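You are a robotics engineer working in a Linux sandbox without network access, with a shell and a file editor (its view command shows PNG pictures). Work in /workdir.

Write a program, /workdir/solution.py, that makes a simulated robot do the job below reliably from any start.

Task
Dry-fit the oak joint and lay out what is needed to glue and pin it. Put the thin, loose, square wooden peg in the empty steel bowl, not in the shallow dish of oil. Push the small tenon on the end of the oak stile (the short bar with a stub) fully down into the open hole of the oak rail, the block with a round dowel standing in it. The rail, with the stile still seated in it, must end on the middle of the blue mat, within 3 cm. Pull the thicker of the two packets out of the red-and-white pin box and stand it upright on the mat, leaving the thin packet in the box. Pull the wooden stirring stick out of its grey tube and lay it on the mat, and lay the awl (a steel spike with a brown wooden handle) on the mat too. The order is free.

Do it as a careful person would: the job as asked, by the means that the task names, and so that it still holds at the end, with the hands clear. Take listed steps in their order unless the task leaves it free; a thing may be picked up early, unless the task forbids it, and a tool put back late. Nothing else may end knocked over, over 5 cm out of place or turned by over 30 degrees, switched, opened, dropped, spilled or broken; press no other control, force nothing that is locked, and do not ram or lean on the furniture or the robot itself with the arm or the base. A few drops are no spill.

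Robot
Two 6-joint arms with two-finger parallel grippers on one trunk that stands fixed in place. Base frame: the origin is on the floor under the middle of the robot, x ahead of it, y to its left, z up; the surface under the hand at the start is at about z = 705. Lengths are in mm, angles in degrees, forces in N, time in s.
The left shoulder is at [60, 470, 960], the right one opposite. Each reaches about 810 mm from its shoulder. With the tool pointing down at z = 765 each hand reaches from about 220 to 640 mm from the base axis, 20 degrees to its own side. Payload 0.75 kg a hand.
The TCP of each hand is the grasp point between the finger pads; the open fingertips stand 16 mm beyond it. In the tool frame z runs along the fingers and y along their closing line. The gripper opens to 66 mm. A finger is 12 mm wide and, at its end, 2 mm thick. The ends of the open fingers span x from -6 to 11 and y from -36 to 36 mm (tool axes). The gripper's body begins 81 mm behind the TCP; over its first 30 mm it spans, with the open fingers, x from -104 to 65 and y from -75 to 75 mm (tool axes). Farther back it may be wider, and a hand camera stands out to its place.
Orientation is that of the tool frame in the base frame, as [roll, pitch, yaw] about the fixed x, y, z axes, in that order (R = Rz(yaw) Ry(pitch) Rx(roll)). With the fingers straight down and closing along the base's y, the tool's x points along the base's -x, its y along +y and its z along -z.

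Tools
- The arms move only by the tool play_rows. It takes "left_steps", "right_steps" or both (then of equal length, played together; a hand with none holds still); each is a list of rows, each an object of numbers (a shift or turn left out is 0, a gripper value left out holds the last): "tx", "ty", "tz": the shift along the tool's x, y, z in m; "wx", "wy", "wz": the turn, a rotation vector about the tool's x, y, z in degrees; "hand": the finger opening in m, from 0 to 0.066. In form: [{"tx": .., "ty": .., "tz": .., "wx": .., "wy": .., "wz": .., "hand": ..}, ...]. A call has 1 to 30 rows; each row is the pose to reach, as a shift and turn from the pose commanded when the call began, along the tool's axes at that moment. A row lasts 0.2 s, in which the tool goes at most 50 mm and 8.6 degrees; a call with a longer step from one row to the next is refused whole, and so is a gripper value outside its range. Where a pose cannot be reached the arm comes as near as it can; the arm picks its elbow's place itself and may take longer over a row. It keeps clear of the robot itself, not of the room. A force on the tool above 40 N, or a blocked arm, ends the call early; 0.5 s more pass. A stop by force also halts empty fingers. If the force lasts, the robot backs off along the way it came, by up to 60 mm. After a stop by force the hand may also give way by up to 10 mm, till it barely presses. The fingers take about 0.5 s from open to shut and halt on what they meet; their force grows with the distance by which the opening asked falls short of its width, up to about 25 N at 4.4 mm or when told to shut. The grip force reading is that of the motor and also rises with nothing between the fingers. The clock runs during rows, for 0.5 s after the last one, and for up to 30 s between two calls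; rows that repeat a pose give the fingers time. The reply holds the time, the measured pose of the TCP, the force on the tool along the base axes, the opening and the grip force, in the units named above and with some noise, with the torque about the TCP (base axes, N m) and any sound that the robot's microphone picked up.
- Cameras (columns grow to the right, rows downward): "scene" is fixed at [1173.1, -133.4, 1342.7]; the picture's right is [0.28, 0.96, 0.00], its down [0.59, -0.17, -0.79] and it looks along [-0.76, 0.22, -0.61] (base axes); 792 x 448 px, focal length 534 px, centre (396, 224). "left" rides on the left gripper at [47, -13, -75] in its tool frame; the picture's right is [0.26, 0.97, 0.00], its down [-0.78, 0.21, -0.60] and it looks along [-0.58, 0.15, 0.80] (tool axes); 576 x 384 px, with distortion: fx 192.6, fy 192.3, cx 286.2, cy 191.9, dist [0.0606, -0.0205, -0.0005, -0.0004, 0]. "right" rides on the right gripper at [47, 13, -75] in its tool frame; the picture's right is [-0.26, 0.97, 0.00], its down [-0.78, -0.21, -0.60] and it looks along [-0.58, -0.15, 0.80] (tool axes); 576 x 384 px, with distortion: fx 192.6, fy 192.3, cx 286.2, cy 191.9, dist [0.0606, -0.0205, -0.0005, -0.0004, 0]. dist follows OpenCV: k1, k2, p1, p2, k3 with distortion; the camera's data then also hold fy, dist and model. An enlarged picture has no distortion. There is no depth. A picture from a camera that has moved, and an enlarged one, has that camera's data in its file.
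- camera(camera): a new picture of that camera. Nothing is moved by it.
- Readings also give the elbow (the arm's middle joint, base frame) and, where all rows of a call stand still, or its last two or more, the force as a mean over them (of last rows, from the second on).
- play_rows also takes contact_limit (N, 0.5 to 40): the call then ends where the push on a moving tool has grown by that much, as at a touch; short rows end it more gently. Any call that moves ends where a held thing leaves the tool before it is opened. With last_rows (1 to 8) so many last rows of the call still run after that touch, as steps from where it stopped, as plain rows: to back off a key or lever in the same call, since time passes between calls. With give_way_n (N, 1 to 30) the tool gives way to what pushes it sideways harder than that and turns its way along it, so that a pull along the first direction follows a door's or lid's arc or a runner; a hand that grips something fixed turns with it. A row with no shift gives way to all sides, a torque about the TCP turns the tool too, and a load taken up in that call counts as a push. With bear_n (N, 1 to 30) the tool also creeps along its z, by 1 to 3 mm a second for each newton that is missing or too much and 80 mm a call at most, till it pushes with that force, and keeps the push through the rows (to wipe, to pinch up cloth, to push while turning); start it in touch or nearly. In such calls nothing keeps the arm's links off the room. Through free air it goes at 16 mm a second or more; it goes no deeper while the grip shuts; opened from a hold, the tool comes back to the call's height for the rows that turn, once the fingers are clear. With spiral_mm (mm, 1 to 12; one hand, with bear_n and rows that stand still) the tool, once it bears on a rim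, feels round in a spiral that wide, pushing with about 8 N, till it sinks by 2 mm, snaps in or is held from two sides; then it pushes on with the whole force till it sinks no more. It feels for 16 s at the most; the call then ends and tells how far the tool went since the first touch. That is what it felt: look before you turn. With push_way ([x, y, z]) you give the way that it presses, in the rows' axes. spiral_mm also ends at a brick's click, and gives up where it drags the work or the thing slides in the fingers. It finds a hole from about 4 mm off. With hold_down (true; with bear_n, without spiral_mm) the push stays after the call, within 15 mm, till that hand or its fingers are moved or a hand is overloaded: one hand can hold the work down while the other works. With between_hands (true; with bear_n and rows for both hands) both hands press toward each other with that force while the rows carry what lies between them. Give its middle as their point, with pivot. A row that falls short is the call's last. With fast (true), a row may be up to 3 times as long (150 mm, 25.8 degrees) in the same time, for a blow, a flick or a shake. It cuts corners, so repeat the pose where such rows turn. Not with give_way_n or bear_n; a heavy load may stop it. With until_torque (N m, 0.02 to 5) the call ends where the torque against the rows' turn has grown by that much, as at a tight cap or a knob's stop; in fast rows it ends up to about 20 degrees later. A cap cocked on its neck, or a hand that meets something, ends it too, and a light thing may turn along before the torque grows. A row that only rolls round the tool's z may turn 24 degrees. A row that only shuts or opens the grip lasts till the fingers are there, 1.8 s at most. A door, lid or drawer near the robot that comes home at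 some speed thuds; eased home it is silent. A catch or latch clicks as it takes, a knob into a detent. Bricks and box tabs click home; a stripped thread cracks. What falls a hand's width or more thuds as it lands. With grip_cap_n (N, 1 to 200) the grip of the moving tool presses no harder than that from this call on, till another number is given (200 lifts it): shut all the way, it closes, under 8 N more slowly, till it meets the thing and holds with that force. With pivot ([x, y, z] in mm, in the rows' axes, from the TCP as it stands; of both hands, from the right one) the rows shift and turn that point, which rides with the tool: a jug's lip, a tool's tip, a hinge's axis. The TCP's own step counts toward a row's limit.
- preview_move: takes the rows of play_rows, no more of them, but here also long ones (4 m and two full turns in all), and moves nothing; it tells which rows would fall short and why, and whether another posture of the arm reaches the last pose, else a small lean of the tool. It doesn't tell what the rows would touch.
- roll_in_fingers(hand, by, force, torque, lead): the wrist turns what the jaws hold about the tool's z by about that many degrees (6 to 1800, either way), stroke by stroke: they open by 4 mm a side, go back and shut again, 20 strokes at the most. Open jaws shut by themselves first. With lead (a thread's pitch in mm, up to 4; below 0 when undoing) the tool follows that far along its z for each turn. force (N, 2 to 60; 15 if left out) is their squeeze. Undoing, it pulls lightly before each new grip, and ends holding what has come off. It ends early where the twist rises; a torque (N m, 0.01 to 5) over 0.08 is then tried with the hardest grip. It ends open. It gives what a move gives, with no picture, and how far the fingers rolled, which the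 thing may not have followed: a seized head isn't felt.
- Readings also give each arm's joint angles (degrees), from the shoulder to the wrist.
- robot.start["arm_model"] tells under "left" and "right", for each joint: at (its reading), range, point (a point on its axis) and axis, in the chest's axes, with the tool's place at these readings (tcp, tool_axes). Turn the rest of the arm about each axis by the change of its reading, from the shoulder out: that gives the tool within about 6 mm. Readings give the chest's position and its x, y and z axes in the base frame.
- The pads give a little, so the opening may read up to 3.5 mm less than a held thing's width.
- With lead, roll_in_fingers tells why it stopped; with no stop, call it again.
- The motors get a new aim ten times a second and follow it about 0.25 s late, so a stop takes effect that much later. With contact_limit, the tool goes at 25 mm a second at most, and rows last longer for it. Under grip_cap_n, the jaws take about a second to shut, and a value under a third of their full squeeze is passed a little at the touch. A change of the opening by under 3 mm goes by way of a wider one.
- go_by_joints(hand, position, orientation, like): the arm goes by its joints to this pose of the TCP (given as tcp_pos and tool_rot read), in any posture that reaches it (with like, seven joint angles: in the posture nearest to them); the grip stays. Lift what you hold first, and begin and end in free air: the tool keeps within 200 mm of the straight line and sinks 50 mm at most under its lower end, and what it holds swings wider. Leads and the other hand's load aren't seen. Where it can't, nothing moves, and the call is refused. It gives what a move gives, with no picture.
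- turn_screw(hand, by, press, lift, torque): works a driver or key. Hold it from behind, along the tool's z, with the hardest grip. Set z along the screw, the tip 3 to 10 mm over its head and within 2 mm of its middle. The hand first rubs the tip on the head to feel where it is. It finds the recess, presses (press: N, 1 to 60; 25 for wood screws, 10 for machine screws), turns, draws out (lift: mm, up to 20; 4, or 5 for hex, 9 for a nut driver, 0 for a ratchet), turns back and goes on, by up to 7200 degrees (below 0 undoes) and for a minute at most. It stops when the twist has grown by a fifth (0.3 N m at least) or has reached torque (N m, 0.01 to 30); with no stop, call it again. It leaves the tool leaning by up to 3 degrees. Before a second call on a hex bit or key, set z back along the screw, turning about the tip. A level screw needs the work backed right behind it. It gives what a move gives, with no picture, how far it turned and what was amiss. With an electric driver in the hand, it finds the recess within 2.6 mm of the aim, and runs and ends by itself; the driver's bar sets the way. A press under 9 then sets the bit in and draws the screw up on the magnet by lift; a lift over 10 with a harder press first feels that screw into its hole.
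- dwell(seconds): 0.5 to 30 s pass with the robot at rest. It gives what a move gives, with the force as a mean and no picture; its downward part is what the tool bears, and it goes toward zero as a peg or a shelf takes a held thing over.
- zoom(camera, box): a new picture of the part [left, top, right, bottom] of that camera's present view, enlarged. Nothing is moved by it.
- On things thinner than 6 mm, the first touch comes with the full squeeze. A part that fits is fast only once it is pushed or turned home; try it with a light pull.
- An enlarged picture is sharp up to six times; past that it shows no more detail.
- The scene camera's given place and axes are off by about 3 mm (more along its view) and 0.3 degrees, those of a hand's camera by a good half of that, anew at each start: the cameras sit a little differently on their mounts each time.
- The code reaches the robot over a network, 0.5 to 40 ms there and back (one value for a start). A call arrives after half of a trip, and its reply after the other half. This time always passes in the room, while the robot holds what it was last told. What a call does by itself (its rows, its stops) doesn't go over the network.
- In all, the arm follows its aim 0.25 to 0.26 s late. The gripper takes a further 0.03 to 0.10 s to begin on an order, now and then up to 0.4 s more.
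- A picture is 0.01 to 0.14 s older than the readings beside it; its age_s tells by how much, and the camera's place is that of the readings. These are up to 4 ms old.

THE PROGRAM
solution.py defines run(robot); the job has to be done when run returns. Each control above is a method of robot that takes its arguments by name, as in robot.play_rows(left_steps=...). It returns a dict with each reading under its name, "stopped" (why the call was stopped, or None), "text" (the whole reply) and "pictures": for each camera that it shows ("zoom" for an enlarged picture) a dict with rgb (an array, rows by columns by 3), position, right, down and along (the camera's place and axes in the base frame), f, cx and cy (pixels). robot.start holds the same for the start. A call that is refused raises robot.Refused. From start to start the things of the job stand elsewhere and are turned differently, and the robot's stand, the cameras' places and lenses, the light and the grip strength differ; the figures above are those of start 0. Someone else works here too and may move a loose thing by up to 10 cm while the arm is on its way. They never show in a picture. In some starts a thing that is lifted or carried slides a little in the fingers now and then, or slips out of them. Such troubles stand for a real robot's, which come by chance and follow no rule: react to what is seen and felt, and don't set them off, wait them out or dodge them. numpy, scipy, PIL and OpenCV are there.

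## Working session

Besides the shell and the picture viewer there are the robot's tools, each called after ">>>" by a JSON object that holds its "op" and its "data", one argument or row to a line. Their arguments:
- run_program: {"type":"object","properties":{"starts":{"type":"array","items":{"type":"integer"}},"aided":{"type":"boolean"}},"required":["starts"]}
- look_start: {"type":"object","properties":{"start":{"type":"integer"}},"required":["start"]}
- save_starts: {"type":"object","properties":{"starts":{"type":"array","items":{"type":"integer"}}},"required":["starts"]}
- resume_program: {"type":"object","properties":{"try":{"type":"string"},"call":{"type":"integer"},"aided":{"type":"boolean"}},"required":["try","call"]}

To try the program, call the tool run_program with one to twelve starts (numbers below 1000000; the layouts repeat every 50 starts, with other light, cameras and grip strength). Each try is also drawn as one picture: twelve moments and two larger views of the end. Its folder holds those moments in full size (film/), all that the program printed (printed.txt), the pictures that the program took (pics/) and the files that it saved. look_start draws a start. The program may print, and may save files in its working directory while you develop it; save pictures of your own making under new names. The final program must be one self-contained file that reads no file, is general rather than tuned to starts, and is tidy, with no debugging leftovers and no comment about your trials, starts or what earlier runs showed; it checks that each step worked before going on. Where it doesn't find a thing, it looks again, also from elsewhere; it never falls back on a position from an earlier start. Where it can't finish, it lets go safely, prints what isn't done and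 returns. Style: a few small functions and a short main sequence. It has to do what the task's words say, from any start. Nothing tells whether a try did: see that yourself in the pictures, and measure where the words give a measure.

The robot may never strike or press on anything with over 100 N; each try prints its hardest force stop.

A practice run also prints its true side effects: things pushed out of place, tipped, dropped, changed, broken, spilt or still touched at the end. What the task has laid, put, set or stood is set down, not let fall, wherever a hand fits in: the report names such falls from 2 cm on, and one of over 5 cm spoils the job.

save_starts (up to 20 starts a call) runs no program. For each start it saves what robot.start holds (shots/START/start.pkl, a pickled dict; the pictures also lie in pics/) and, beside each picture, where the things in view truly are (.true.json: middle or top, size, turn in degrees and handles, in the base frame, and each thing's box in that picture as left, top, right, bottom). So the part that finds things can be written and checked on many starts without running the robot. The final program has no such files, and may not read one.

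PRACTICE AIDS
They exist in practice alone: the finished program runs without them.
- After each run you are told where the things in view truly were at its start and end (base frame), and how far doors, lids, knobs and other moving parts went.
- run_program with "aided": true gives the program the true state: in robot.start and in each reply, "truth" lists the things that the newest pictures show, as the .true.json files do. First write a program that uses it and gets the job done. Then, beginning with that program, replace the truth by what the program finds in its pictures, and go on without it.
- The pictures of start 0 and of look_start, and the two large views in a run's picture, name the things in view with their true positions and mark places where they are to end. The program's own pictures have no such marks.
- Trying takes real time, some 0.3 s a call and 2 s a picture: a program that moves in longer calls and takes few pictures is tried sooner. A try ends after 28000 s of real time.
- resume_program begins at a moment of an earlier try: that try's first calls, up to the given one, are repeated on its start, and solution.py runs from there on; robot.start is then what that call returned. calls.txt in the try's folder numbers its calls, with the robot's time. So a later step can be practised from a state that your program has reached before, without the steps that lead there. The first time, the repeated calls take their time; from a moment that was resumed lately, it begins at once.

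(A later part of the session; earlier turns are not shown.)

```bash
cd /workdir; ls; ls src dev; wc -l src/*.py; cat dev/mk.py
```

```text
dev
pics
runs
shots
solution.py
src
start0
summ.py
summ2.py
dev:
S.py
a1.py
a2.py
a3.py
a4.py
a5.py
a6.py
a7.py
b1.py
b2.py
b3.py
c1.py
c2.py
c3.py
c4.py
c5.py
c6.py
c7.py
c8.py
col.py
common.py
d1.py
d10.py
d11.py
d12.py
d13.py
d14.py
d15.py
d16.py
d17.py
d18.py
d19.py
d2.py
d20.py
d21.py
d22.py
d23.py
d24.py
d3.py
d4.py
d5.py
d6.py
d7.py
d8.py
d9.py
e1.py
e1p.py
e1q.py
e_tmp.py
ed.py
fr.py
g1.py
hooks.py
lg.py
lgx.sh
mk.py
p1.py
p2.py
p3.py
p4.py
plib.py
sh.py
src_bak1
src_bak2
sumplan.py
t_plan.py
tools.py
vis0.py

src:
s1_geometry.py
s2_vision.py
s3_world.py
s4_motion.py
s5_plan.py
s6_task.py
  243 src/s1_geometry.py
  209 src/s2_vision.py
  378 src/s3_world.py
  176 src/s4_motion.py
  223 src/s5_plan.py
  250 src/s6_task.py
 1479 total
import glob,sys
src=''.join(open(f).read() for f in sorted(glob.glob('/workdir/src/s[0-9]_*.py')))
if 'final' not in sys.argv:
    src+=open('/workdir/dev/hooks.py').read().replace('#COMMON',open('/workdir/dev/common.py').read())
    for a in sys.argv[1:]: src+='\n'+(open(a).read() if a.endswith('.py') else a)+'\n'
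open('/workdir/solution.py','w').write(src)
compile(src,'s','exec'); print(src.count('\n'),'lines')
```

```bash
cd /workdir; cat src/s1*.py src/s2*.py
```

```text
"""Dry-fit the oak joint and lay out the pin packet, the stirring stick and the awl.

The things are found by matching their shapes to the camera pictures. One Kalman filter
holds their poses together with the errors of the arms and cameras, so that every look
also calibrates the robot. Grips, set-down places and paths are chosen by reach and
clearance. Lengths are in mm, angles in degrees, poses are 4 x 4 matrices in the base frame.
"""
from contextlib import suppress
from functools import lru_cache
from itertools import product

import cv2
import numpy as np
from numpy.linalg import inv, norm
from scipy.spatial import ConvexHull, cKDTree
from scipy.spatial.transform import Rotation

TABLE = 705.0
SIDES = ("left", "right")


class Setback(Exception):
    """A step did not work out; the thing has to be looked for and tried again."""


# ---------------------------------------------------------------- poses

def shift(x=0.0, y=0.0, z=0.0):
    offset = np.stack(np.broadcast_arrays(x, y, z), -1)
    pose = np.tile(np.eye(4), offset.shape[:-1] + (1, 1))
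    pose[..., :3, 3] = offset
    return pose


def turn(axis, angle):
    i, j = {"x": (1, 2), "y": (2, 0), "z": (0, 1)}[axis]
    angle = np.radians(angle)
    pose = np.tile(np.eye(4), np.shape(angle) + (1, 1))
    pose[..., i, i] = pose[..., j, j] = np.cos(angle)
    pose[..., j, i], pose[..., i, j] = np.sin(angle), -np.sin(angle)
    return pose


def twist(six):
    """The pose given by a shift and a rotation vector."""
    six = np.asarray(six, float)
    pose = shift(*np.moveaxis(six[..., :3], -1, 0))
    pose[..., :3, :3] = Rotation.from_rotvec(six[..., 3:], degrees=True).as_matrix()
    return pose


def between(a, b):
    """The shift and rotation vector, in the axes of pose a, that lead to pose b."""
    step = inv(a) @ b
    spin = Rotation.from_matrix(step[..., :3, :3]).as_rotvec(degrees=True)
    return np.concatenate([step[..., :3, 3], spin], -1)


def apply(pose, points):
    return points @ np.swapaxes(pose[..., :3, :3], -1, -2) + pose[..., None, :3, 3]


def chain(*groups):
    """All products of one pose out of each group."""
    poses = np.eye(4)[None]
    for group in groups:
        poses = (poses[:, None] @ np.reshape(group, (1, -1, 4, 4))).reshape(-1, 4, 4)
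    return poses


def span(low, high, step):
    return np.arange(low, high + step / 2, step)


def grid(xs, ys, zs=0.0):
    return shift(*np.meshgrid(xs, ys, zs)).reshape(-1, 4, 4)


def heading(pose):
    return np.degrees(np.arctan2(pose[..., 1, 0], pose[..., 0, 0]))


# ---------------------------------------------------------------- shapes

def block(length, width, height, at=(0, 0, 0)):
    signs = np.array([[x, y, z] for x in (-1, 1) for y in (-1, 1) for z in (-1, 1)])
    return signs * [length, width, height] / 2 + at


def lathe(profile, axis="z", at=(0, 0, 0), sides=24):
    """The corners of a round body; the profile lists (place on the axis, radius)."""
    angles = np.arange(sides) * 2 * np.pi / sides
    points = np.array([[r * np.cos(a), r * np.sin(a), h] for h, r in profile for a in angles])
    return (points if axis == "z" else points[:, [2, 0, 1]]) + at


class Shape:
    """A union of convex parts, with points along its edges and on its skin."""

    def __init__(self, *parts, spacing=4.0, open_top=False):
        self.open_top, self.corners, self.planes = open_top, np.vstack(parts), []
        self.centre = (self.corners.min(0) + self.corners.max(0)) / 2
        self.radius = norm(self.corners - self.centre, axis=1).max()
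        edges, skin, rng = [], [], np.random.default_rng(0)
        for points in parts:
            hull = ConvexHull(points)
            self.planes.append(np.unique(hull.equations.round(4), axis=0))
            for i, (face, normal) in enumerate(zip(points[hull.simplices], hull.equations[:, :3])):
                area = norm(np.cross(face[1] - face[0], face[2] - face[0])) / 2
                if not (open_top and abs(normal[2]) > 0.99 and face[0, 2] > 0):
                    skin.append(rng.dirichlet([1, 1, 1], int(area / spacing ** 2 + rng.random())) @ face)
                for k, j in enumerate(hull.neighbors[i]):
                    (a, b), other = np.delete(face, k, 0), hull.equations[j, :3]
                    count = round(norm(b - a) / spacing)
                    if j > i and normal @ other < 0.9999:
                        edges += [np.r_[a + (b - a) * (n + 0.5) / count, (b - a) / norm(b - a), normal, other]
                                  for n in range(count)]
        self.edge, self.along, *self.normals = np.split(np.array(edges), 4, axis=1)
        self.skin = rng.permutation(np.vstack(skin))
        self.points = np.vstack([self.corners, self.edge, self.skin])

    def outline(self, eyes):
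        """For each eye (in the shape's axes), which edge points lie on a contour or a sharp edge."""
        one, two = (eyes @ n.T > (self.edge * n).sum(1) for n in self.normals)
        return (one != two) | (one & ((self.normals[0] * self.normals[1]).sum(1) < 0.5))

    def hit(self, eye, rays):
        """How many ray lengths from the eye each ray meets the shape, or infinity."""
        found = np.full(len(rays), np.inf)
        aside = norm(np.cross(self.centre - eye, rays), axis=1) / norm(rays, axis=1)
        near = np.flatnonzero(aside < self.radius)
        for planes in self.planes:
            rate = rays[near] @ planes[:, :3].T
            reach = -(planes[:, :3] @ eye + planes[:, 3] + 0.2) / np.where(rate == 0, 1e-9, rate)
            entries = np.where(rate < 0, reach, -np.inf)
            first, last = entries.max(1), np.where(rate < 0, np.inf, reach).min(1)
            meets = (first > 0) & (first < last)
            if self.open_top:
                first = np.where(planes[entries.argmax(1), 2] > 0.99, last, first)
            found[near] = np.minimum(found[near], np.where(meets, first, np.inf))
        return found

    def distance(self, points):
        """The least distance of the points from the shape, negative inside, at most 30."""
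        box = (points > self.corners.min(0) - 30) & (points < self.corners.max(0) + 30)
        points = points[box.all(1)]
        return min((points @ p[:, :3].T + p[:, 3]).max(1).min(initial=30) for p in self.planes)


SHAPES = {
    "mat": Shape(block(320, 200, 4), spacing=10),
    "rail": Shape(block(150, 60, 40), block(12, 12, 0.02, (-40, 0, 20)),
                  lathe([(20, 5), (66, 5)], at=(40, 0, 0), sides=10), spacing=3),
    "stile": Shape(block(90, 40, 30, (-12.5, 0, 0)), block(25, 10, 10, (45, 0, 0)), spacing=3),
    "bowl": Shape(lathe([(-23, 25), (-13, 43), (0, 52.5), (23, 60)], sides=36), spacing=5, open_top=True),
    "box": Shape(block(130, 85, 75), block(124, 79, 0.02, (0, 0, 37.5)), open_top=True),
    "packet": Shape(block(90, 44, 86)),
    "thin packet": Shape(block(70, 20, 108)),
    "tube": Shape(lathe([(-55, 24), (55, 24)]), lathe([(54.98, 21), (55, 21)]), open_top=True),
    "stick": Shape(block(200, 16, 6)),
    "awl": Shape(lathe([(-65, 7.4), (-53, 18.8), (-25.5, 16.8), (0, 7.5)], "x"),
                 lathe([(0, 7.5), (10, 7.5)], "x"), lathe([(10, 2.5), (65, 2.5)], "x", sides=8), spacing=3),
    "peg": Shape(block(60, 10, 10), spacing=2),
}
BEAM, BEAM_POSE = Shape(block(120, 1200, 40), spacing=12), shift(110, 0, 813)
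LINK = Shape(block(340, 70, 70, (150, 0, 0)), spacing=50)
FINGER_EDGE = np.array([[14.1, 51.1, -15], [9.1, 32.8, 15.8], [-0.9, 32.6, 15.8], [-11.6, 35.4, -15]])
MORTISE = shift(-40, 0, 20)
TENON_LENGTH, TENON_TIP = 25.0, 57.5
SEATS = chain(MORTISE, turn("z", span(0, 270, 90)), shift(z=TENON_TIP - TENON_LENGTH), turn("y", 90))


@lru_cache(maxsize=None)
def hand_shape(gap, stroke=0):
    """The gripper in the tool's axes, with the fingers that far apart and the room they sweep in a stroke."""
    sections = [(17, -3, 11, 2), (-45, -26, 28, 28), (-68, -24, 24, 28)]
    fingers = [np.array([[x, side * (gap / 2 + y), z] for z, left, right, thick in sections
                         for x in (left, right) for y in (-stroke / 2, thick)]) for side in (-1, 1)]
    return Shape(*fingers, block(66, 150, 36, (0, 0, -84)), block(44, 44, 26, (50, 0, -77)),
                 block(76, 46, 50, (-68, 0, -104)), block(70, 70, 130, (0, 0, -165)), spacing=50)


def resting(name):
    """The ways in which a thing can lie, as poses over the point of the surface beneath it."""
    rolls = {"peg": span(0, 270, 90), "stile": span(0, 270, 90), "stick": span(0, 180, 180),
             "awl": np.array([0, -15, 15, -30, 30, -45, 45, -60, 60])}.get(name, np.zeros(1))
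    poses = turn("y", 4 if name == "awl" else 0) @ turn("x", rolls)
    return shift(z=-apply(poses, SHAPES[name].corners)[..., 2].min(1)) @ poses


# ---------------------------------------------------------------- arm kinematics

UPPER_ARM, FOREARM, HAND_LENGTH, ELBOW_OFFSET = 305.9, 300.0, 199.7, 11.31
JOINT_LOW = np.array([-170, -95, 24, -168, 10, -168])
JOINT_HIGH = np.array([170, 68.5, 170, 168, 120, 168])
JOINT_STOP = np.array([174, 69.9, 177, 174, 125, 174])


def shoulder(side):
    return np.array([60, 470 if side == "left" else -470, 960])


def links(side, joints):
    """The poses of the upper arm, the forearm and the tool."""
    q, sign = np.moveaxis(joints, -1, 0), -1 if side == "left" else 1
    upper = shift(*shoulder(side)) @ turn("z", sign * q[0]) @ turn("y", q[1] + ELBOW_OFFSET - 90)
    fore = upper @ shift(UPPER_ARM) @ turn("y", q[2] - ELBOW_OFFSET)
    wrist = fore @ shift(FOREARM) @ turn("x", sign * q[3]) @ turn("y", q[4]) @ turn("x", sign * q[5])
    return upper, fore, wrist @ shift(HAND_LENGTH) @ turn("y", 90)


def forward(side, joints):
    return links(side, joints)[2]


def backward(side, poses):
    """The joint angles, elbow up and wrist bent forward, that give the tool poses."""
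    sign = -1 if side == "left" else 1
    x, y, z = np.moveaxis(poses[..., :3, 3] - HAND_LENGTH * poses[..., :3, 2] - shoulder(side), -1, 0)
    far, swing = np.sqrt(x * x + y * y + z * z), np.degrees(np.arctan2(y, x))

    def corner(a, b, opposite):
        return np.degrees(np.arccos(np.clip((a * a + b * b - opposite ** 2) / (2 * a * b), -1, 1)))

    bend = 180 - corner(UPPER_ARM, FOREARM, far)
    dip = np.degrees(np.arctan2(-z, np.hypot(x, y))) - corner(UPPER_ARM, far, FOREARM)
    m = turn("y", -dip - bend) @ turn("z", -swing) @ poses @ turn("y", -90)
    wrist = np.degrees([np.arctan2(m[..., 1, 0], -m[..., 2, 0]), np.arccos(np.clip(m[..., 0, 0], -1, 1)),
                        np.arctan2(m[..., 0, 1], m[..., 0, 2])])
    return np.stack([sign * swing, dip + 90 - ELBOW_OFFSET, bend + ELBOW_OFFSET,
                     sign * wrist[0], wrist[1], sign * wrist[2]], -1)


def leeway(joints):
    """The degrees left to the nearest joint limit, negative beyond it."""
    return np.minimum(joints - JOINT_LOW, JOINT_HIGH - joints).min(-1)


def tool_pose(point, yaw=0.0, lean=0.0):
    """Fingers down, their tips swung out by lean toward the direction yaw."""
    return shift(*point) @ turn("z", yaw) @ turn("y", 180 - lean)


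# ---------------------------------------------------------------- pictures

# Colours as ranges of (lightness, red against blue, magenta against green), in logarithms
# and relative to the bench top, which takes out the light and the camera's colour cast.
PALE_WOOD_TINT = 0.23, -0.06
BENCH = [(-0.35, -0.07, -0.04), (0.25, 0.09, 0.04)]
BLUE = [(-1.2, -0.85, -0.05), (-0.1, -0.35, 0.15)]
OAK = [(-1.3, 0.2, -0.17), (0.2, 0.65, -0.02)]
PALE = [(-0.7, -0.04, -0.16), (0.4, 0.3, -0.04)]
STEEL = [(-1.2, -0.42, 0.01), (0.6, -0.15, 0.13)]
GREY = [(-1.2, -0.26, -0.03), (-0.12, 0.03, 0.07)]
BROWN = [(-1.5, -0.06, 0.0), (-0.25, 0.24, 0.1)]
WHITE = [(-0.5, -0.35, 0.01), (0.6, -0.1, 0.13)]
RED = [(-1.4, -0.1, 0.14), (0.3, 1.6, 1.3)]
COLOURS = {"mat": [BLUE], "rail": [OAK], "stile": [OAK], "bowl": [STEEL, GREY], "box": [GREY, WHITE, RED],
           "packet": [GREY, WHITE, RED], "thin packet": [GREY, WHITE, RED], "tube": [GREY],
           "stick": [PALE], "awl": [BROWN], "peg": [PALE], "bench": [BENCH]}


class View:
    """One picture without distortion, and the pose of its camera."""

    def __init__(self, camera, picture, benches):
        self.camera, self.masks, rgb = camera, {}, picture["rgb"]
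        self.focal = np.array([picture["f"], picture.get("fy", picture["f"])])
        self.middle = np.array([picture["cx"], picture["cy"]]) - 0.5
        self.size = np.array(rgb.shape[1::-1])
        self.valid = np.ones(rgb.shape[:2], np.uint8)
        if "dist" in picture:
            lens = np.vstack([np.c_[np.diag(self.focal), self.middle], [0, 0, 1]]), np.array(picture["dist"], float)
            rgb, self.valid = cv2.undistort(rgb, *lens), cv2.undistort(self.valid, *lens)
        self.valid = cv2.erode(self.valid, np.ones((9, 9)), borderValue=0) > 0
        self.given = shift(*picture["position"])
        axes = np.c_[picture["right"], picture["down"], picture["along"]]
        self.given[:3, :3] = Rotation.from_matrix(axes).as_matrix()
        self.pose, self.bodies = self.given, []
        smooth = cv2.GaussianBlur(rgb.astype(np.float32), (0, 0), 0.8)
        self.lab = cv2.cvtColor(smooth / 255, cv2.COLOR_RGB2Lab) * np.float32([1, 1.5, 1.5])
        self.tone = np.log(smooth + 8) @ np.float32([[1 / 3, 1, 1], [1 / 3, 0, -2], [1 / 3, -1, 1]])
        self.burnt = smooth.max(-1) > 250
        if camera not in benches:
            benches[camera] = self.bench_tone()
        self.tone -= benches[camera]

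    def bench_tone(self):
        """The colour of the bench top; an overexposed picture doesn't tell its tint."""
        pixels, inside = self.pixels(grid(span(280, 720, 12), span(-400, 450, 12), TABLE)[:, :3, 3])
        inside &= self.tone[pixels][:, 0] > np.median(self.tone[pixels][inside, 0])
        tone = np.median(self.tone[pixels][inside], axis=0)
        return np.r_[tone[0], PALE_WOOD_TINT] if self.burnt[pixels][inside].mean() > 0.6 else tone

    def project(self, points):
        """The picture coordinates and the depth of points of the room."""
        local = (points - self.pose[:3, 3]) @ self.pose[:3, :3]
        depth = np.maximum(local[..., 2], 1)
        return local[..., :2] / depth[..., None] * self.focal + self.middle, depth

    def index(self, spots):
        spots = np.clip(spots + 0.5, 0, self.size - 1).astype(int)
        return spots[..., 1], spots[..., 0]

    def sample(self, spots):
        return cv2.remap(self.lab, np.float32(spots), None, cv2.INTER_LINEAR, borderMode=cv2.BORDER_REPLICATE)

    def pixels(self, points, cover=None):
        """Where the points fall, and whether they are in the picture and not behind the cover."""
        spots, depth = self.project(points)
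        rows, columns = self.index(spots)
        seen = self.valid[rows, columns]
        if cover is not None:
            seen &= depth < cover[rows // 3, columns // 3] + 3
        return (rows, columns), seen

    def first_hit(self, bodies, rays):
        """How far along the rays from the camera the first of the (shape, pose) bodies lies."""
        return np.min([shape.hit(apply(inv(pose), self.pose[None, :3, 3])[0], rays @ pose[:3, :3])
                       for shape, pose in bodies], axis=0)

    def cover(self, bodies):
        """A coarse depth picture of the bodies and the robot."""
        spots = np.stack(np.meshgrid(*(np.arange(1, n + 2, 3) for n in self.size)), -1)
        rays = np.c_[(spots.reshape(-1, 2) - self.middle) / self.focal, np.ones(spots[..., 0].size)]
        depths = self.first_hit(bodies + self.bodies, rays @ self.pose[:3, :3].T)
        return cv2.erode(np.minimum(depths, 1e4).reshape(spots.shape[:2]), np.ones((3, 3)))

    def colour(self, name):
        """For each pixel, how well it suits the thing's colours, from 0 to 1; a burnt-out one may be any light colour."""
        if name not in self.masks:
            off = [(np.maximum(low - self.tone, self.tone - high) / [0.15, 0.05, 0.025]).max(-1)
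                   for low, high in np.float32(COLOURS[name])]
            light = any(high[0] > 0 for _, high in COLOURS[name])
            self.masks[name] = np.clip(1 - np.min(off, axis=0), 0.6 * light * self.burnt, 1)
        return self.masks[name]

    def across(self, points, along):
        """The picture coordinates of edge points, the unit vectors across the edge, and the depth."""
        spots, depth = self.project(points)
        tangent = self.project(points + along)[0] - spots
        return spots, tangent[:, ::-1] * [1, -1] / (norm(tangent, axis=1, keepdims=True) + 1e-9), depth

    def colour_evidence(self, name, poses, cover, count=40):
        """Per pose: the share of the skin that shows the right colour, and the share in sight."""
        pixels, seen = self.pixels(apply(poses, SHAPES[name].skin[:count]), cover)
        return np.array([(self.colour(name)[pixels] * seen).mean(1), seen.mean(1)])

    def edge_evidence(self, name, poses, cover, slack):
        """Per pose: the share of the outline with an edge within slack, and the share in sight."""
        shape, eyes = SHAPES[name], apply(inv(poses), self.pose[None, :3, 3])[:, 0]
        every = 1 if slack < 3 else 3
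        which, point = np.nonzero(shape.outline(eyes)[:, ::every])
        point, axes = point * every, poses[which, :3, :3]
        points = np.einsum("nij,nj->ni", axes, shape.edge[point]) + poses[which, :3, 3]
        spots, across, depth = self.across(points, np.einsum("nij,nj->ni", axes, shape.along[point]))
        reach = across * np.maximum(slack * self.focal[0] / depth, 1.3)[:, None]
        step_across, step_along = (norm(self.lab[self.index(spots + r)] - self.lab[self.index(spots - r)], axis=1)
                                   for r in (reach, reach[:, ::-1] * [1, -1]))
        seen = self.pixels(points, cover)[1]
        strength = np.tanh(np.maximum(step_across - step_along, 0) / 8) * seen
        sums = [np.bincount(which, w, len(poses)) for w in (strength, seen, None)]
        return np.array(sums[:2]) / np.maximum(sums[2], 1)

    def edge_offsets(self, name, pose, bodies, reach):
        """For the visible outline: pixels to the nearest edge, their slope by the pose, and a weight."""
        shape, eye = SHAPES[name], self.pose[:3, 3]
        keep = shape.outline(apply(inv(pose), eye[None]))[0]
        points, along = apply(pose, shape.edge[keep]), shape.along[keep] @ pose[:3, :3].T
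        keep = self.pixels(points)[1] & (self.first_hit(bodies + self.bodies, points - eye) > 0.995)
        if keep.sum() < 5:
            return np.zeros(0), np.zeros((0, 6)), np.zeros(0)
        points = points[keep]
        spots, across, depth = self.across(points, along[keep])
        steps = span(-reach - 1.5, reach + 1.5, 0.5)
        lines = spots[:, None] + across[:, None] * steps[:, None]
        colours = sum(self.sample(lines + k * across[:, None, ::-1] * [1, -1]) for k in (-1.5, 0, 1.5)) / 3
        change = norm(colours[:, 4:] - colours[:, :-4], axis=2)
        before, here, after, steps = change[:, :-2], change[:, 1:-1], change[:, 2:], steps[3:-3]
        merit = (here >= after) * (here > before) * np.tanh(here / 12) * np.exp(-(steps / reach) ** 2)
        best = np.arange(len(points)), merit.argmax(1)
        offsets = steps[best[1]] + (before - after)[best] / np.minimum(before + after - 2 * here, -1e-6)[best] / 4
        slope = np.stack([((self.project(points + 0.01 * axis)[0] - spots) * across).sum(1) * 100
                          for axis in pose[:3, :3].T], 1)
        slope = np.c_[slope, np.radians(np.cross(apply(inv(pose), points), slope))]
        return offsets, slope, np.tanh(here[best] / 8) ** 2 * (merit[best] > 0)


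def support(name, poses, views, covers, slack):
    """How well the views bear out each pose of a thing, from 0 to 1, and how much they show."""
    colour = sum(v.colour_evidence(name, poses, c) for v, c in zip(views, covers))
    edges = sum(v.edge_evidence(name, poses, c, slack) for v, c in zip(views, covers))
    return np.sqrt(colour[0] / (colour[1] + 0.03)) * edges[0] / (edges[1] + 0.1), edges[1]


def climb(merit, start, spread, rounds=((1, 4), (0.6, 2.5), (0.3, 1.5), (0.12, 1)), count=150, freedoms=6):
    """Random search round a pose, ever closer, for the best merit(poses, slack)."""
    rng = np.random.default_rng(0)
    for scale, slack in rounds:
        poses = np.concatenate([start[None], spread(start, rng.normal(size=(count, freedoms)) * scale)])
        merits = merit(poses, slack)
        start = poses[merits.argmax()]
    return merits.max(), start


def mount_error(view, mount):
    """How far a hand camera sits from its given place, told by the outline of the open fingers."""
    corners = apply(inv(mount), np.vstack([FINGER_EDGE, FINGER_EDGE * [1, -1, 1]])).reshape(2, -1, 3)
    sides = np.diff(corners, axis=1)
    points = (corners[:, :-1] + np.linspace(0.15, 0.85, 10)[:, None, None, None] * sides).reshape(-1, 3)
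    view.pose = np.eye(4)
    across = view.across(points, np.tile(sides.reshape(-1, 3), (10, 1)) / 20)[1]

    def merit(offsets, slack):
        spots = view.project(points - offsets[:, None])[0]
        one, two = (view.sample(spots + side * slack * across)[..., 0] for side in (-1, 1))
        return np.tanh(abs(one - two) / 30).mean(1)

    return climb(merit, np.zeros(3), lambda offset, noise: offset + 2 * noise, count=500, freedoms=3)[1]


def scatter(error, axes=np.eye(4)):
    """A spread for climb that shifts and turns a pose about its middle, where its error allows."""
    def spread(pose, noise):
        centre = axes.copy()
        centre[:3, 3] = pose[:3, 3]
        return centre @ twist(noise * error * (np.array(error) > 0.5)) @ inv(centre) @ pose
    return spread


def best_pose(name, poses, views, covers, spread):
    """The pose near one of the given ones that the views support best, with its support."""
    def merit(candidates, slack):
        score, shown = support(name, candidates, views, covers, slack)
        return score * np.minimum(shown / 0.4, 1)

    def tint(candidates):
        right, seen = sum(view.colour_evidence(name, candidates, cover, 16) for view, cover in zip(views, covers))
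        return np.minimum(right / (seen + 0.02), 0.75) * (seen > 0.15)

    def best_first(candidates, rate, count):
        rates = np.concatenate([rate(part) for part in np.array_split(candidates, len(candidates) // 3000 + 1)])
        return candidates[np.argsort(-rates, kind="stable")[:count]]

    poses = best_first(np.random.default_rng(0).permutation(poses), tint, 12000)
    poses, results = best_first(poses, lambda part: merit(part, 4), 2000), []
    while len(poses) and len(results) < 6:
        results.append(climb(merit, poses[0], spread))
        poses = poses[norm(between(poses[0], poses) * [1, 1, 1, 0.5, 0.5, 0.5], axis=1) > 12]
    return max(results, key=lambda result: result[0])
```

```bash
cd /workdir; cat src/s3*.py
```

```text
# ---------------------------------------------------------------- what is known

# Standard deviations of the errors that the filter estimates.
SCENE_ERROR = [2.5, 2.5, 4, 0.25, 0.25, 0.25]
JOINT_ERROR = [0.9, 0.8, 1.2, 2.5, 2.0, 2.8]
SAG_ERROR = [0.4, 0.4, 0.4]
STAND_ERROR = [2.5, 2.5, 1.5]
MOUNT_ERROR = [0.2, 0.2, 0.5, 0.12, 0.12, 0.12]
PLAY_ERROR = np.array([0.9, 0.9, 0.9, 0.25, 0.25, 0.25])
ARM_ERROR = np.r_[JOINT_ERROR, SAG_ERROR, STAND_ERROR, MOUNT_ERROR, PLAY_ERROR]
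JOINT, SAG, STAND, MOUNT, PLAY = slice(0, 6), slice(6, 9), slice(9, 12), slice(12, 18), slice(18, 24)
FRESH_DOUBT = np.r_[[0.4] * 9, [4] * 3, [0] * 6, 1.5 * PLAY_ERROR]
ON_SURFACE = [3, 3, 0.3, 0.2, 0.2, 3]
LEANING = [2.5, 2.5, 1.5, 2.5, 2.5, 6]
AGAINST_RIM = [0.6, 0.6, 0.3, 1.5, 1.5, 1.5]
IN_MORTISE = [0.6, 0.6, 1.5, 1, 1, 4]
IN_FINGERS = [3, 0.5, 3, 1, 4, 1]
SURE, FOUND, STILL_THERE, GONE, WELL_SHOWN = 0.62, 0.5, 0.36, 0.24, 0.3
BENCH_POINTS = grid(span(200, 700, 8), span(-420, 300, 8), TABLE)[:, :3, 3]
MOST_ZOOM = {"scene": 6, "left": 2, "right": 2}
CAMERA_SEATS = {"left": (47.15, -12.47, -75.4), "right": (47.15, 12.47, -75.4)}


class World:
    """The poses of the things and the errors of the arms and cameras, with their covariance."""

    def __init__(self, robot):
        self.robot, self.benches, self.things, self.mounts, self.offsets = robot, {}, {}, {}, {}
        self.tool, self.joints, self.gap = {}, {}, {}
        self.stowed, self.landmarks = {"packet", "thin packet", "stick"}, set()
        errors = {"scene": SCENE_ERROR, **dict.fromkeys(SIDES, ARM_ERROR), **dict.fromkeys(SHAPES, ON_SURFACE)}
        ends = np.cumsum([len(e) for e in errors.values()])
        self.slots = {name: np.arange(end - len(e), end) for (name, e), end in zip(errors.items(), ends)}
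        self.state, self.covariance = np.zeros(ends[-1]), np.diag(np.concatenate(list(errors.values())) ** 2)
        self.bare = np.zeros(len(BENCH_POINTS), bool)
        self.read(robot.start)
        self.first = {camera: View(camera, picture, self.benches) for camera, picture in robot.start["pictures"].items()}
        for side in SIDES:
            self.mounts[side] = inv(self.tool[side]) @ self.first[side].given
            self.mounts[side][:3, 3] = CAMERA_SEATS[side]
            self.offsets[side] = self.tool[side] @ self.mounts[side] @ inv(self.first[side].given)
            self.state[self.slots[side][MOUNT][:3]] = mount_error(self.first[side], self.mounts[side])

    def read(self, reply):
        """Take over the arms' readings from a reply."""
        for side in SIDES:
            tool = shift(*reply[side + "_tcp_pos"])
            tool[:3, :3] = Rotation.from_euler("xyz", reply[side + "_tool_rot"], degrees=True).as_matrix()
            self.gap[side] = reply[side + "_finger_gap"]
            self.note_tool(side, tool)

    def note_tool(self, side, tool):
        """Take over a reading of the tool's pose; what is known of the hand's play fades as it moves."""
        keep = np.exp(-norm(between(self.tool.get(side, tool), tool) * [1, 1, 1, 4, 4, 4]) / 150)
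        self.tool[side], self.joints[side] = tool, backward(side, tool)
        slot = self.slots[side][PLAY]
        self.state[slot] *= keep
        self.covariance[slot] *= keep
        self.covariance[:, slot] *= keep
        self.covariance[slot, slot] += PLAY_ERROR ** 2 * (1 - keep ** 2)

    def joint_error(self, side, joints, state):
        """By how much the joints stand beyond their readings: an offset each, and the sag."""
        error = state[..., self.slots[side]]
        dips = np.radians(np.cumsum(joints[..., [1, 2, 4]], -1) - [80, 90, 90])
        return error[..., JOINT] + (error[..., SAG] * np.cos(dips)) @ np.eye(6)[[1, 2, 4]]

    def hand_at(self, side, joints, state=None):
        """The true pose of a hand whose joints read so."""
        state = self.state if state is None else state
        error = state[..., self.slots[side]]
        hand = forward(side, joints + self.joint_error(side, joints, state)) @ twist(error[..., PLAY])
        hand[..., :3, 3] += error[..., STAND]
        return hand

    def readings_for(self, side, poses):
        """What the joints have to read for the hand to be truly at the poses."""
        error = self.state[self.slots[side]]
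        joints = backward(side, shift(*-error[STAND]) @ poses @ inv(twist(error[PLAY])))
        return joints - self.joint_error(side, joints, self.state)

    def pose(self, name, state=None):
        """The pose of a hand or a thing, for one state of the filter or many."""
        state = self.state if state is None else state
        if name in SIDES:
            return self.hand_at(name, self.joints[name], state)
        self.expect(name)
        carrier, pose, _ = self.things[name]
        centre = shift(*pose[:3, 3])
        pose = centre @ twist(state[..., self.slots[name]]) @ inv(centre) @ pose
        return pose if carrier is None else self.pose(carrier, state) @ pose

    def camera_pose(self, view, state):
        error = state[..., self.slots[view.camera]]
        if view.camera == "scene":
            return view.given @ twist(error)
        return self.pose(view.camera, state) @ self.mounts[view.camera] @ twist(error[..., MOUNT])

    def carrier(self, name):
        """The hand or the other thing that a thing rides with, if any."""
        return self.things[name][0] if name in self.things else None

    def holder(self, name):
        """The hand that carries a thing, or the thing beneath it, if any."""
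        carrier = self.carrier(name)
        return self.holder(carrier) if carrier in SHAPES else carrier

    def held(self, side):
        return next((name for name in self.things if self.carrier(name) == side), None)

    def expect(self, *names):
        for name in names:
            if name not in self.things:
                raise Setback(f"the {name} isn't to be seen")

    def missing(self):
        return [name for name in SHAPES if name not in self.things]

    def put(self, name, pose, error=ON_SURFACE, carrier=None):
        """Believe a thing to be at the pose, riding with a hand or another thing if one is given."""
        slot = self.slots[name]
        self.things[name] = carrier, pose if carrier is None else inv(self.pose(carrier)) @ pose, error
        self.state[slot] = self.covariance[slot] = self.covariance[:, slot] = 0
        self.covariance[slot, slot] = np.square(error)
        self.landmarks.discard(name)
        if carrier in SIDES:
            self.stowed.discard(name)

    def forget(self, name):
        self.things.pop(name, None)
        for rider in [other for other in self.things if self.carrier(other) == name]:
            self.forget(rider)

    def bodies(self, *without):
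        return [(SHAPES[name], self.pose(name)) for name in self.things if name not in without]

    def arm_bodies(self, side):
        upper, fore, _ = links(side, self.joints[side])
        return [(LINK, upper), (LINK, fore), (hand_shape(round(self.gap[side])), self.pose(side))]

    def surroundings(self, *names):
        """The corners of a box round the things, with some room to spare."""
        points = np.vstack([apply(self.pose(name), SHAPES[name].corners) for name in names])
        return block(*np.ptp(points, axis=0) + 30, (points.min(0) + points.max(0)) / 2)

    def height(self, points):
        """The height of the bench or the mat under the points."""
        if "mat" not in self.things:
            return np.full(points.shape[:-1], TABLE)
        return TABLE + 4.0 * (abs(apply(inv(self.pose("mat")), points)[..., :2]) < [160, 100]).all(-1)

    # -------- learning from pictures

    def look(self, *shots):
        """Take pictures in quick succession, as the arms creep, and learn from them.

        Each shot is a camera and the points round which its picture is enlarged, or None.
        """
        boxes = [(camera, None if points is None else self.zoom_box(camera, points)) for camera, points in shots]
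        replies = [self.robot.zoom(camera=camera, box=box) if box else self.robot.camera(camera=camera)
                   for camera, box in boxes]
        views = [View(camera, *reply["pictures"].values(), self.benches) for (camera, _), reply in zip(shots, replies)]
        for view in views:
            if view.camera in SIDES:
                self.note_tool(view.camera, self.offsets[view.camera] @ view.given @ inv(self.mounts[view.camera]))
        for view in sorted(views, key=lambda view: view.camera in SIDES):
            self.learn(view)
        return views

    def zoom_box(self, camera, points):
        """The part of a camera's view round the points; None if they aren't in it."""
        view = self.first[camera]
        view.pose = self.camera_pose(view, self.state)
        spots = view.project(points)[0]
        low, high = np.clip(spots.min(0), 0, view.size), np.clip(spots.max(0), 0, view.size)
        half = view.size / 2 * np.clip(((high - low) / view.size).max(), 1 / MOST_ZOOM[camera], 1)
        middle = np.clip((low + high) / 2, half, view.size - half)
        return [int(v) for v in np.r_[middle - half, middle + half]] if (high > low).all() else None

    def aim(self, view):
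        view.pose = self.camera_pose(view, self.state)
        view.bodies = self.arm_bodies("left") + self.arm_bodies("right") + [(BEAM, BEAM_POSE)]

    def learn(self, view):
        """Correct the filter by the things that a new picture shows in their places."""
        prior = self.state.copy()
        fit = self.appraise(view)
        if view.camera in SIDES and fit < SURE:
            fit = self.align(view, 0 * FRESH_DOUBT, fit)
            if fit < FOUND:
                self.align(view, FRESH_DOUBT, max(fit + 0.15, FOUND))
        self.refine([view], [name for name in self.things if view.support[name][0] > STILL_THERE], prior)
        for name, (score, shown) in view.support.items():
            if view.camera == "scene" and shown > WELL_SHOWN:
                (self.landmarks.add if score > FOUND else self.landmarks.discard)(name)
        pixels, seen = view.pixels(BENCH_POINTS, view.cover(self.bodies()))
        self.bare |= seen & (view.colour("bench")[pixels] > 0.55)

    def check(self, name, views):
        """How well the views bear out a thing's pose, and how much of it they show."""
        pose, breadth = self.pose(name), np.median(np.ptp(SHAPES[name].corners, axis=0))
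        views = [view for view in views if breadth * view.focal[0] > 9 * norm((pose - view.pose)[:3, 3])]
        if not views:
            return 0, 0
        score, shown = support(name, pose[None], views, [view.cover(self.bodies(name)) for view in views], 2.5)
        return score[0] * (shown[0] + 0.1) / max(shown[0], 0.1), shown[0]

    def appraise(self, view):
        """Check each thing against a view; tell how well the landmarks in it fit, on the whole."""
        self.aim(view)
        view.support = {name: self.check(name, [view]) for name in self.things}
        view.landmarks = [name for name, (_, shown) in view.support.items()
                          if name in self.landmarks and shown > 0.2 and not self.holder(name)]
        weights = [view.support[name][1] * SHAPES[name].radius for name in view.landmarks]
        return np.average([SURE] + [view.support[name][0] for name in view.landmarks], weights=[5] + weights)

    def align(self, view, doubt, enough):
        """Search for the hand camera's pose, with that much more doubt in the arm; keep it if it fits well enough."""
        slot, before = self.slots[view.camera], self.state
        root = np.linalg.cholesky(self.covariance[np.ix_(slot, slot)] + np.diag(doubt ** 2))
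        cover = view.cover(self.bodies(*(name for name in self.things if not self.holder(name))))

        def spread(state, noise):
            states = np.tile(state, (len(noise), 1))
            states[:, slot] += noise @ root.T
            return states

        def merit(states, slack):
            moves = view.pose @ inv(self.camera_pose(view, states))
            return sum(np.prod(support(name, moves @ self.pose(name), [view], [cover], slack), 0) * SHAPES[name].radius
                       for name in view.landmarks)

        self.state = climb(merit, before, spread, ((1.2, 12), (0.6, 7), (0.35, 4), (0.2, 3), (0.1, 2)), 400, len(slot))[1]
        fit = self.appraise(view)
        if fit > enough:
            self.covariance[slot, slot] += doubt ** 2
            return fit
        self.state = before
        return self.appraise(view)

    def refine(self, views, names, prior):
        """Fit the outlines of the things to the views: an iterated, outlier-proof filter step."""
        if not names or not views:
            self.state = prior
            return
        unit = np.eye(len(self.state))
        for name in names:
            carrier, _, error = self.things[name]
            self.covariance[self.slots[name], self.slots[name]] += np.square(error) * (0.05 if carrier in SIDES else 0.005)
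        for reach in (9, 6, 4, 3, 2, 2):
            parts, probes = [], self.state + np.vstack([0 * self.state, 0.01 * unit])
            for view in views:
                self.aim(view)
                camera, bodies = inv(self.camera_pose(view, probes)), self.bodies()
                for name in names:
                    offsets, slope, weight = view.edge_offsets(name, self.pose(name), bodies, reach)
                    seen = camera @ self.pose(name, probes)
                    parts.append((offsets, slope @ between(seen[0], seen[1:]).T * 100, weight))
            offsets, slope, weight = (np.concatenate(p) for p in zip(*parts))
            step = 0 * self.state
            for scale in reach / np.arange(1, 5):
                weighted = slope.T * weight / (1 + ((offsets - slope @ step) / scale) ** 2) / 5
                system = unit + self.covariance @ weighted @ slope
                step = np.linalg.solve(system, self.covariance @ weighted @ offsets + prior - self.state)
            self.state = self.state + step
        covariance = np.linalg.solve(system, self.covariance)
        self.covariance = (covariance + covariance.T) / 2
        for view in views:
            self.aim(view)

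    # -------- finding things

    def lying(self, name, views):
        """The poses in which a thing may lie on a free part of the bench, where its colour shows."""
        rest = resting(name)[:2 if name == "stile" else 1]
        spots = grid(span(190, 820, 6), span(-450, 480, 6), TABLE)
        spots[:, 2, 3] = self.height(spots[:, :3, 3])
        middles = spots[:, :3, 3] + [0, 0, rest[0, 2, 3]]
        probes = grid((-60, 60), (-60, 60))[:, None, :3, 3] if name == "mat" else np.zeros((1, 1, 3))
        fits, seen = sum(np.array([view.colour(name)[pixels] * seen, seen]).sum(1)
                         for view in views for pixels, seen in [view.pixels(middles + probes)])
        fits /= seen + 0.01
        for shape, pose in self.bodies("mat", name) if name != "mat" else []:
            fits *= (abs(apply(inv(pose), middles) - shape.centre) > np.ptp(shape.corners, axis=0) / 2).any(1)
        full_turn = {"bowl": 0, "tube": 0, "rail": 350, "stile": 350, "awl": 350}.get(name, 175)
        yaws = turn("z", span(0, full_turn, 5 if name in ("mat", "stick") else 10))
        return chain(spots[np.argsort(-fits)[:np.clip((fits > 0.25).sum(), 1, 4000)]], yaws, rest)

    def nested(self, name):
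        """The poses in which a thing may sit on or in another one, their error, and that other thing."""
        def within(length, width, height, yaws):
            return chain(grid(span(-length, length, 3), span(-width, width, 3), height), turn("z", yaws))

        nests = []
        if name == "peg":
            nests = [(within(72, 27, 25, span(0, 170, 10)), ON_SURFACE, "rail"),
                     (within(15, 15, -11, span(0, 170, 10)), LEANING, "bowl")]
        elif name in ("packet", "thin packet"):
            length, width, height = SHAPES[name].corners.max(0)
            nests = [(within(62 - length, 39.5 - width, height - 33.5, span(-10, 10, 5)), ON_SURFACE, "box")]
        elif name == "stile":
            nests = [(chain(shift(z=span(0, 21, 3)), SEATS), IN_MORTISE, "rail")]
        elif name == "stick":
            leans = span(3, 15, 1)
            leaning = shift(16, 0, 55) @ turn("y", leans) @ shift(z=100 - 106 / np.cos(np.radians(leans)))
            nests = [(chain(turn("z", span(0, 357, 3)), leaning, turn("y", 90)), AGAINST_RIM, "tube")]
        return [(self.pose(carrier) @ poses, error, carrier) for poses, error, carrier in nests if carrier in self.things]

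    def find(self, name, views, enough=FOUND):
        """Search the views for a thing; tell whether it was found."""
        covers = [view.cover(self.bodies("mat", name)) for view in views]
        finds = []
        for poses, error, carrier in self.nested(name):
            score, pose = best_pose(name, poses, views, covers, scatter(error))
            finds.append((score + 0.15 * (name in self.stowed), pose, error, carrier))
        if max([find[0] for find in finds], default=0) < SURE:
            taken = [np.where(cover < 1e4, 0, cover) for cover in covers]
            score, pose = best_pose(name, self.lying(name, views), views, taken, scatter(ON_SURFACE))
            finds.append((score - 0.05 * bool(finds), pose, ON_SURFACE, None))
        score, *whereabouts = max(finds, key=lambda find: find[0])
        if score > enough:
            self.put(name, *whereabouts)
            self.landmarks.add(name)
            self.refine([view for view in views if view.camera == "scene" or view is views[-1]], [name], self.state)
        return score > enough

    def track(self, name, views):
        """Follow a thing that has slid a little, on its surface or in the fingers."""
        covers = [view.cover(self.bodies(name)) for view in views]
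        pose, (carrier, _, error), corners = self.pose(name), self.things[name], SHAPES[name].corners
        before, in_sight = support(name, pose[None], views, covers, 1.5)

        def slid(poses):
            return norm(apply(poses - pose, corners), axis=-1).max(-1)

        def merit(poses, slack):
            score, shown = support(name, poses, views, covers, slack)
            return score * np.minimum(1.1 * shown / (in_sight + 1e-9), 1) - 0.004 * slid(poses)

        spread = scatter(error, self.pose(carrier) if carrier else np.eye(4))
        moves = [climb(merit, pose, spread, ((4, 7), (2, 5), (1, 3.5), (0.5, 2), (0.2, 1.5)), 300)[1]]
        if name in self.stowed:
            moves += [best_pose(name, poses, views, covers, spread)[1] for poses, _, _ in self.nested(name)]
        scores = merit(np.array(moves), 1.5)
        moved = moves[scores.argmax()]
        if slid(moved) > 2.5 and scores.max() > max(before[0] + 0.06, STILL_THERE):
            self.put(name, moved, error, carrier)
            self.refine(views, [name], self.state)

    def check_ends(self, views):
        """The rail's outline is much the same end for end: turn it round if the other end has the dark hole."""
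        if "rail" not in self.things or self.holder("rail") or self.carrier("stile") == "rail":
            return
        turned, lighter = self.pose("rail") @ turn("z", [0, 180]), []
        spots = apply(turned @ MORTISE, grid((-3, 0, 3), (-3, 0, 3))[:, :3, 3])
        for view in (view for view in views if self.check("rail", [view])[0] > STILL_THERE):
            pixels, seen = view.pixels(spots, view.cover(self.bodies("rail")))
            if seen.all():
                lighter.append(view.tone[pixels][..., 0].mean(1) @ [1, -1])
        if lighter and np.mean(lighter) > 0.15:
            riders = [(name, self.pose(name)) for name in self.things if self.carrier(name) == "rail"]
            self.put("rail", turned[1])
            for name, pose in riders:
                self.put(name, pose, carrier="rail")

    def review(self, views, names=()):
        """Check the named things closely and the others in passing; search anew for those in doubt."""
        self.check_ends(views)
        for name in (name for name in SHAPES if name in self.things):
            score, shown = self.check(name, [view for view in views if name in names or view.camera == "scene"])
            if shown > WELL_SHOWN and score < SURE if name in names else shown > 0.5 and score < STILL_THERE:
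                self.track(name, views)
                score = self.check(name, views)[0]
                if score < STILL_THERE and not self.holder(name) and not self.find(name, views):
                    if score < GONE or name in names:
                        self.forget(name)
```

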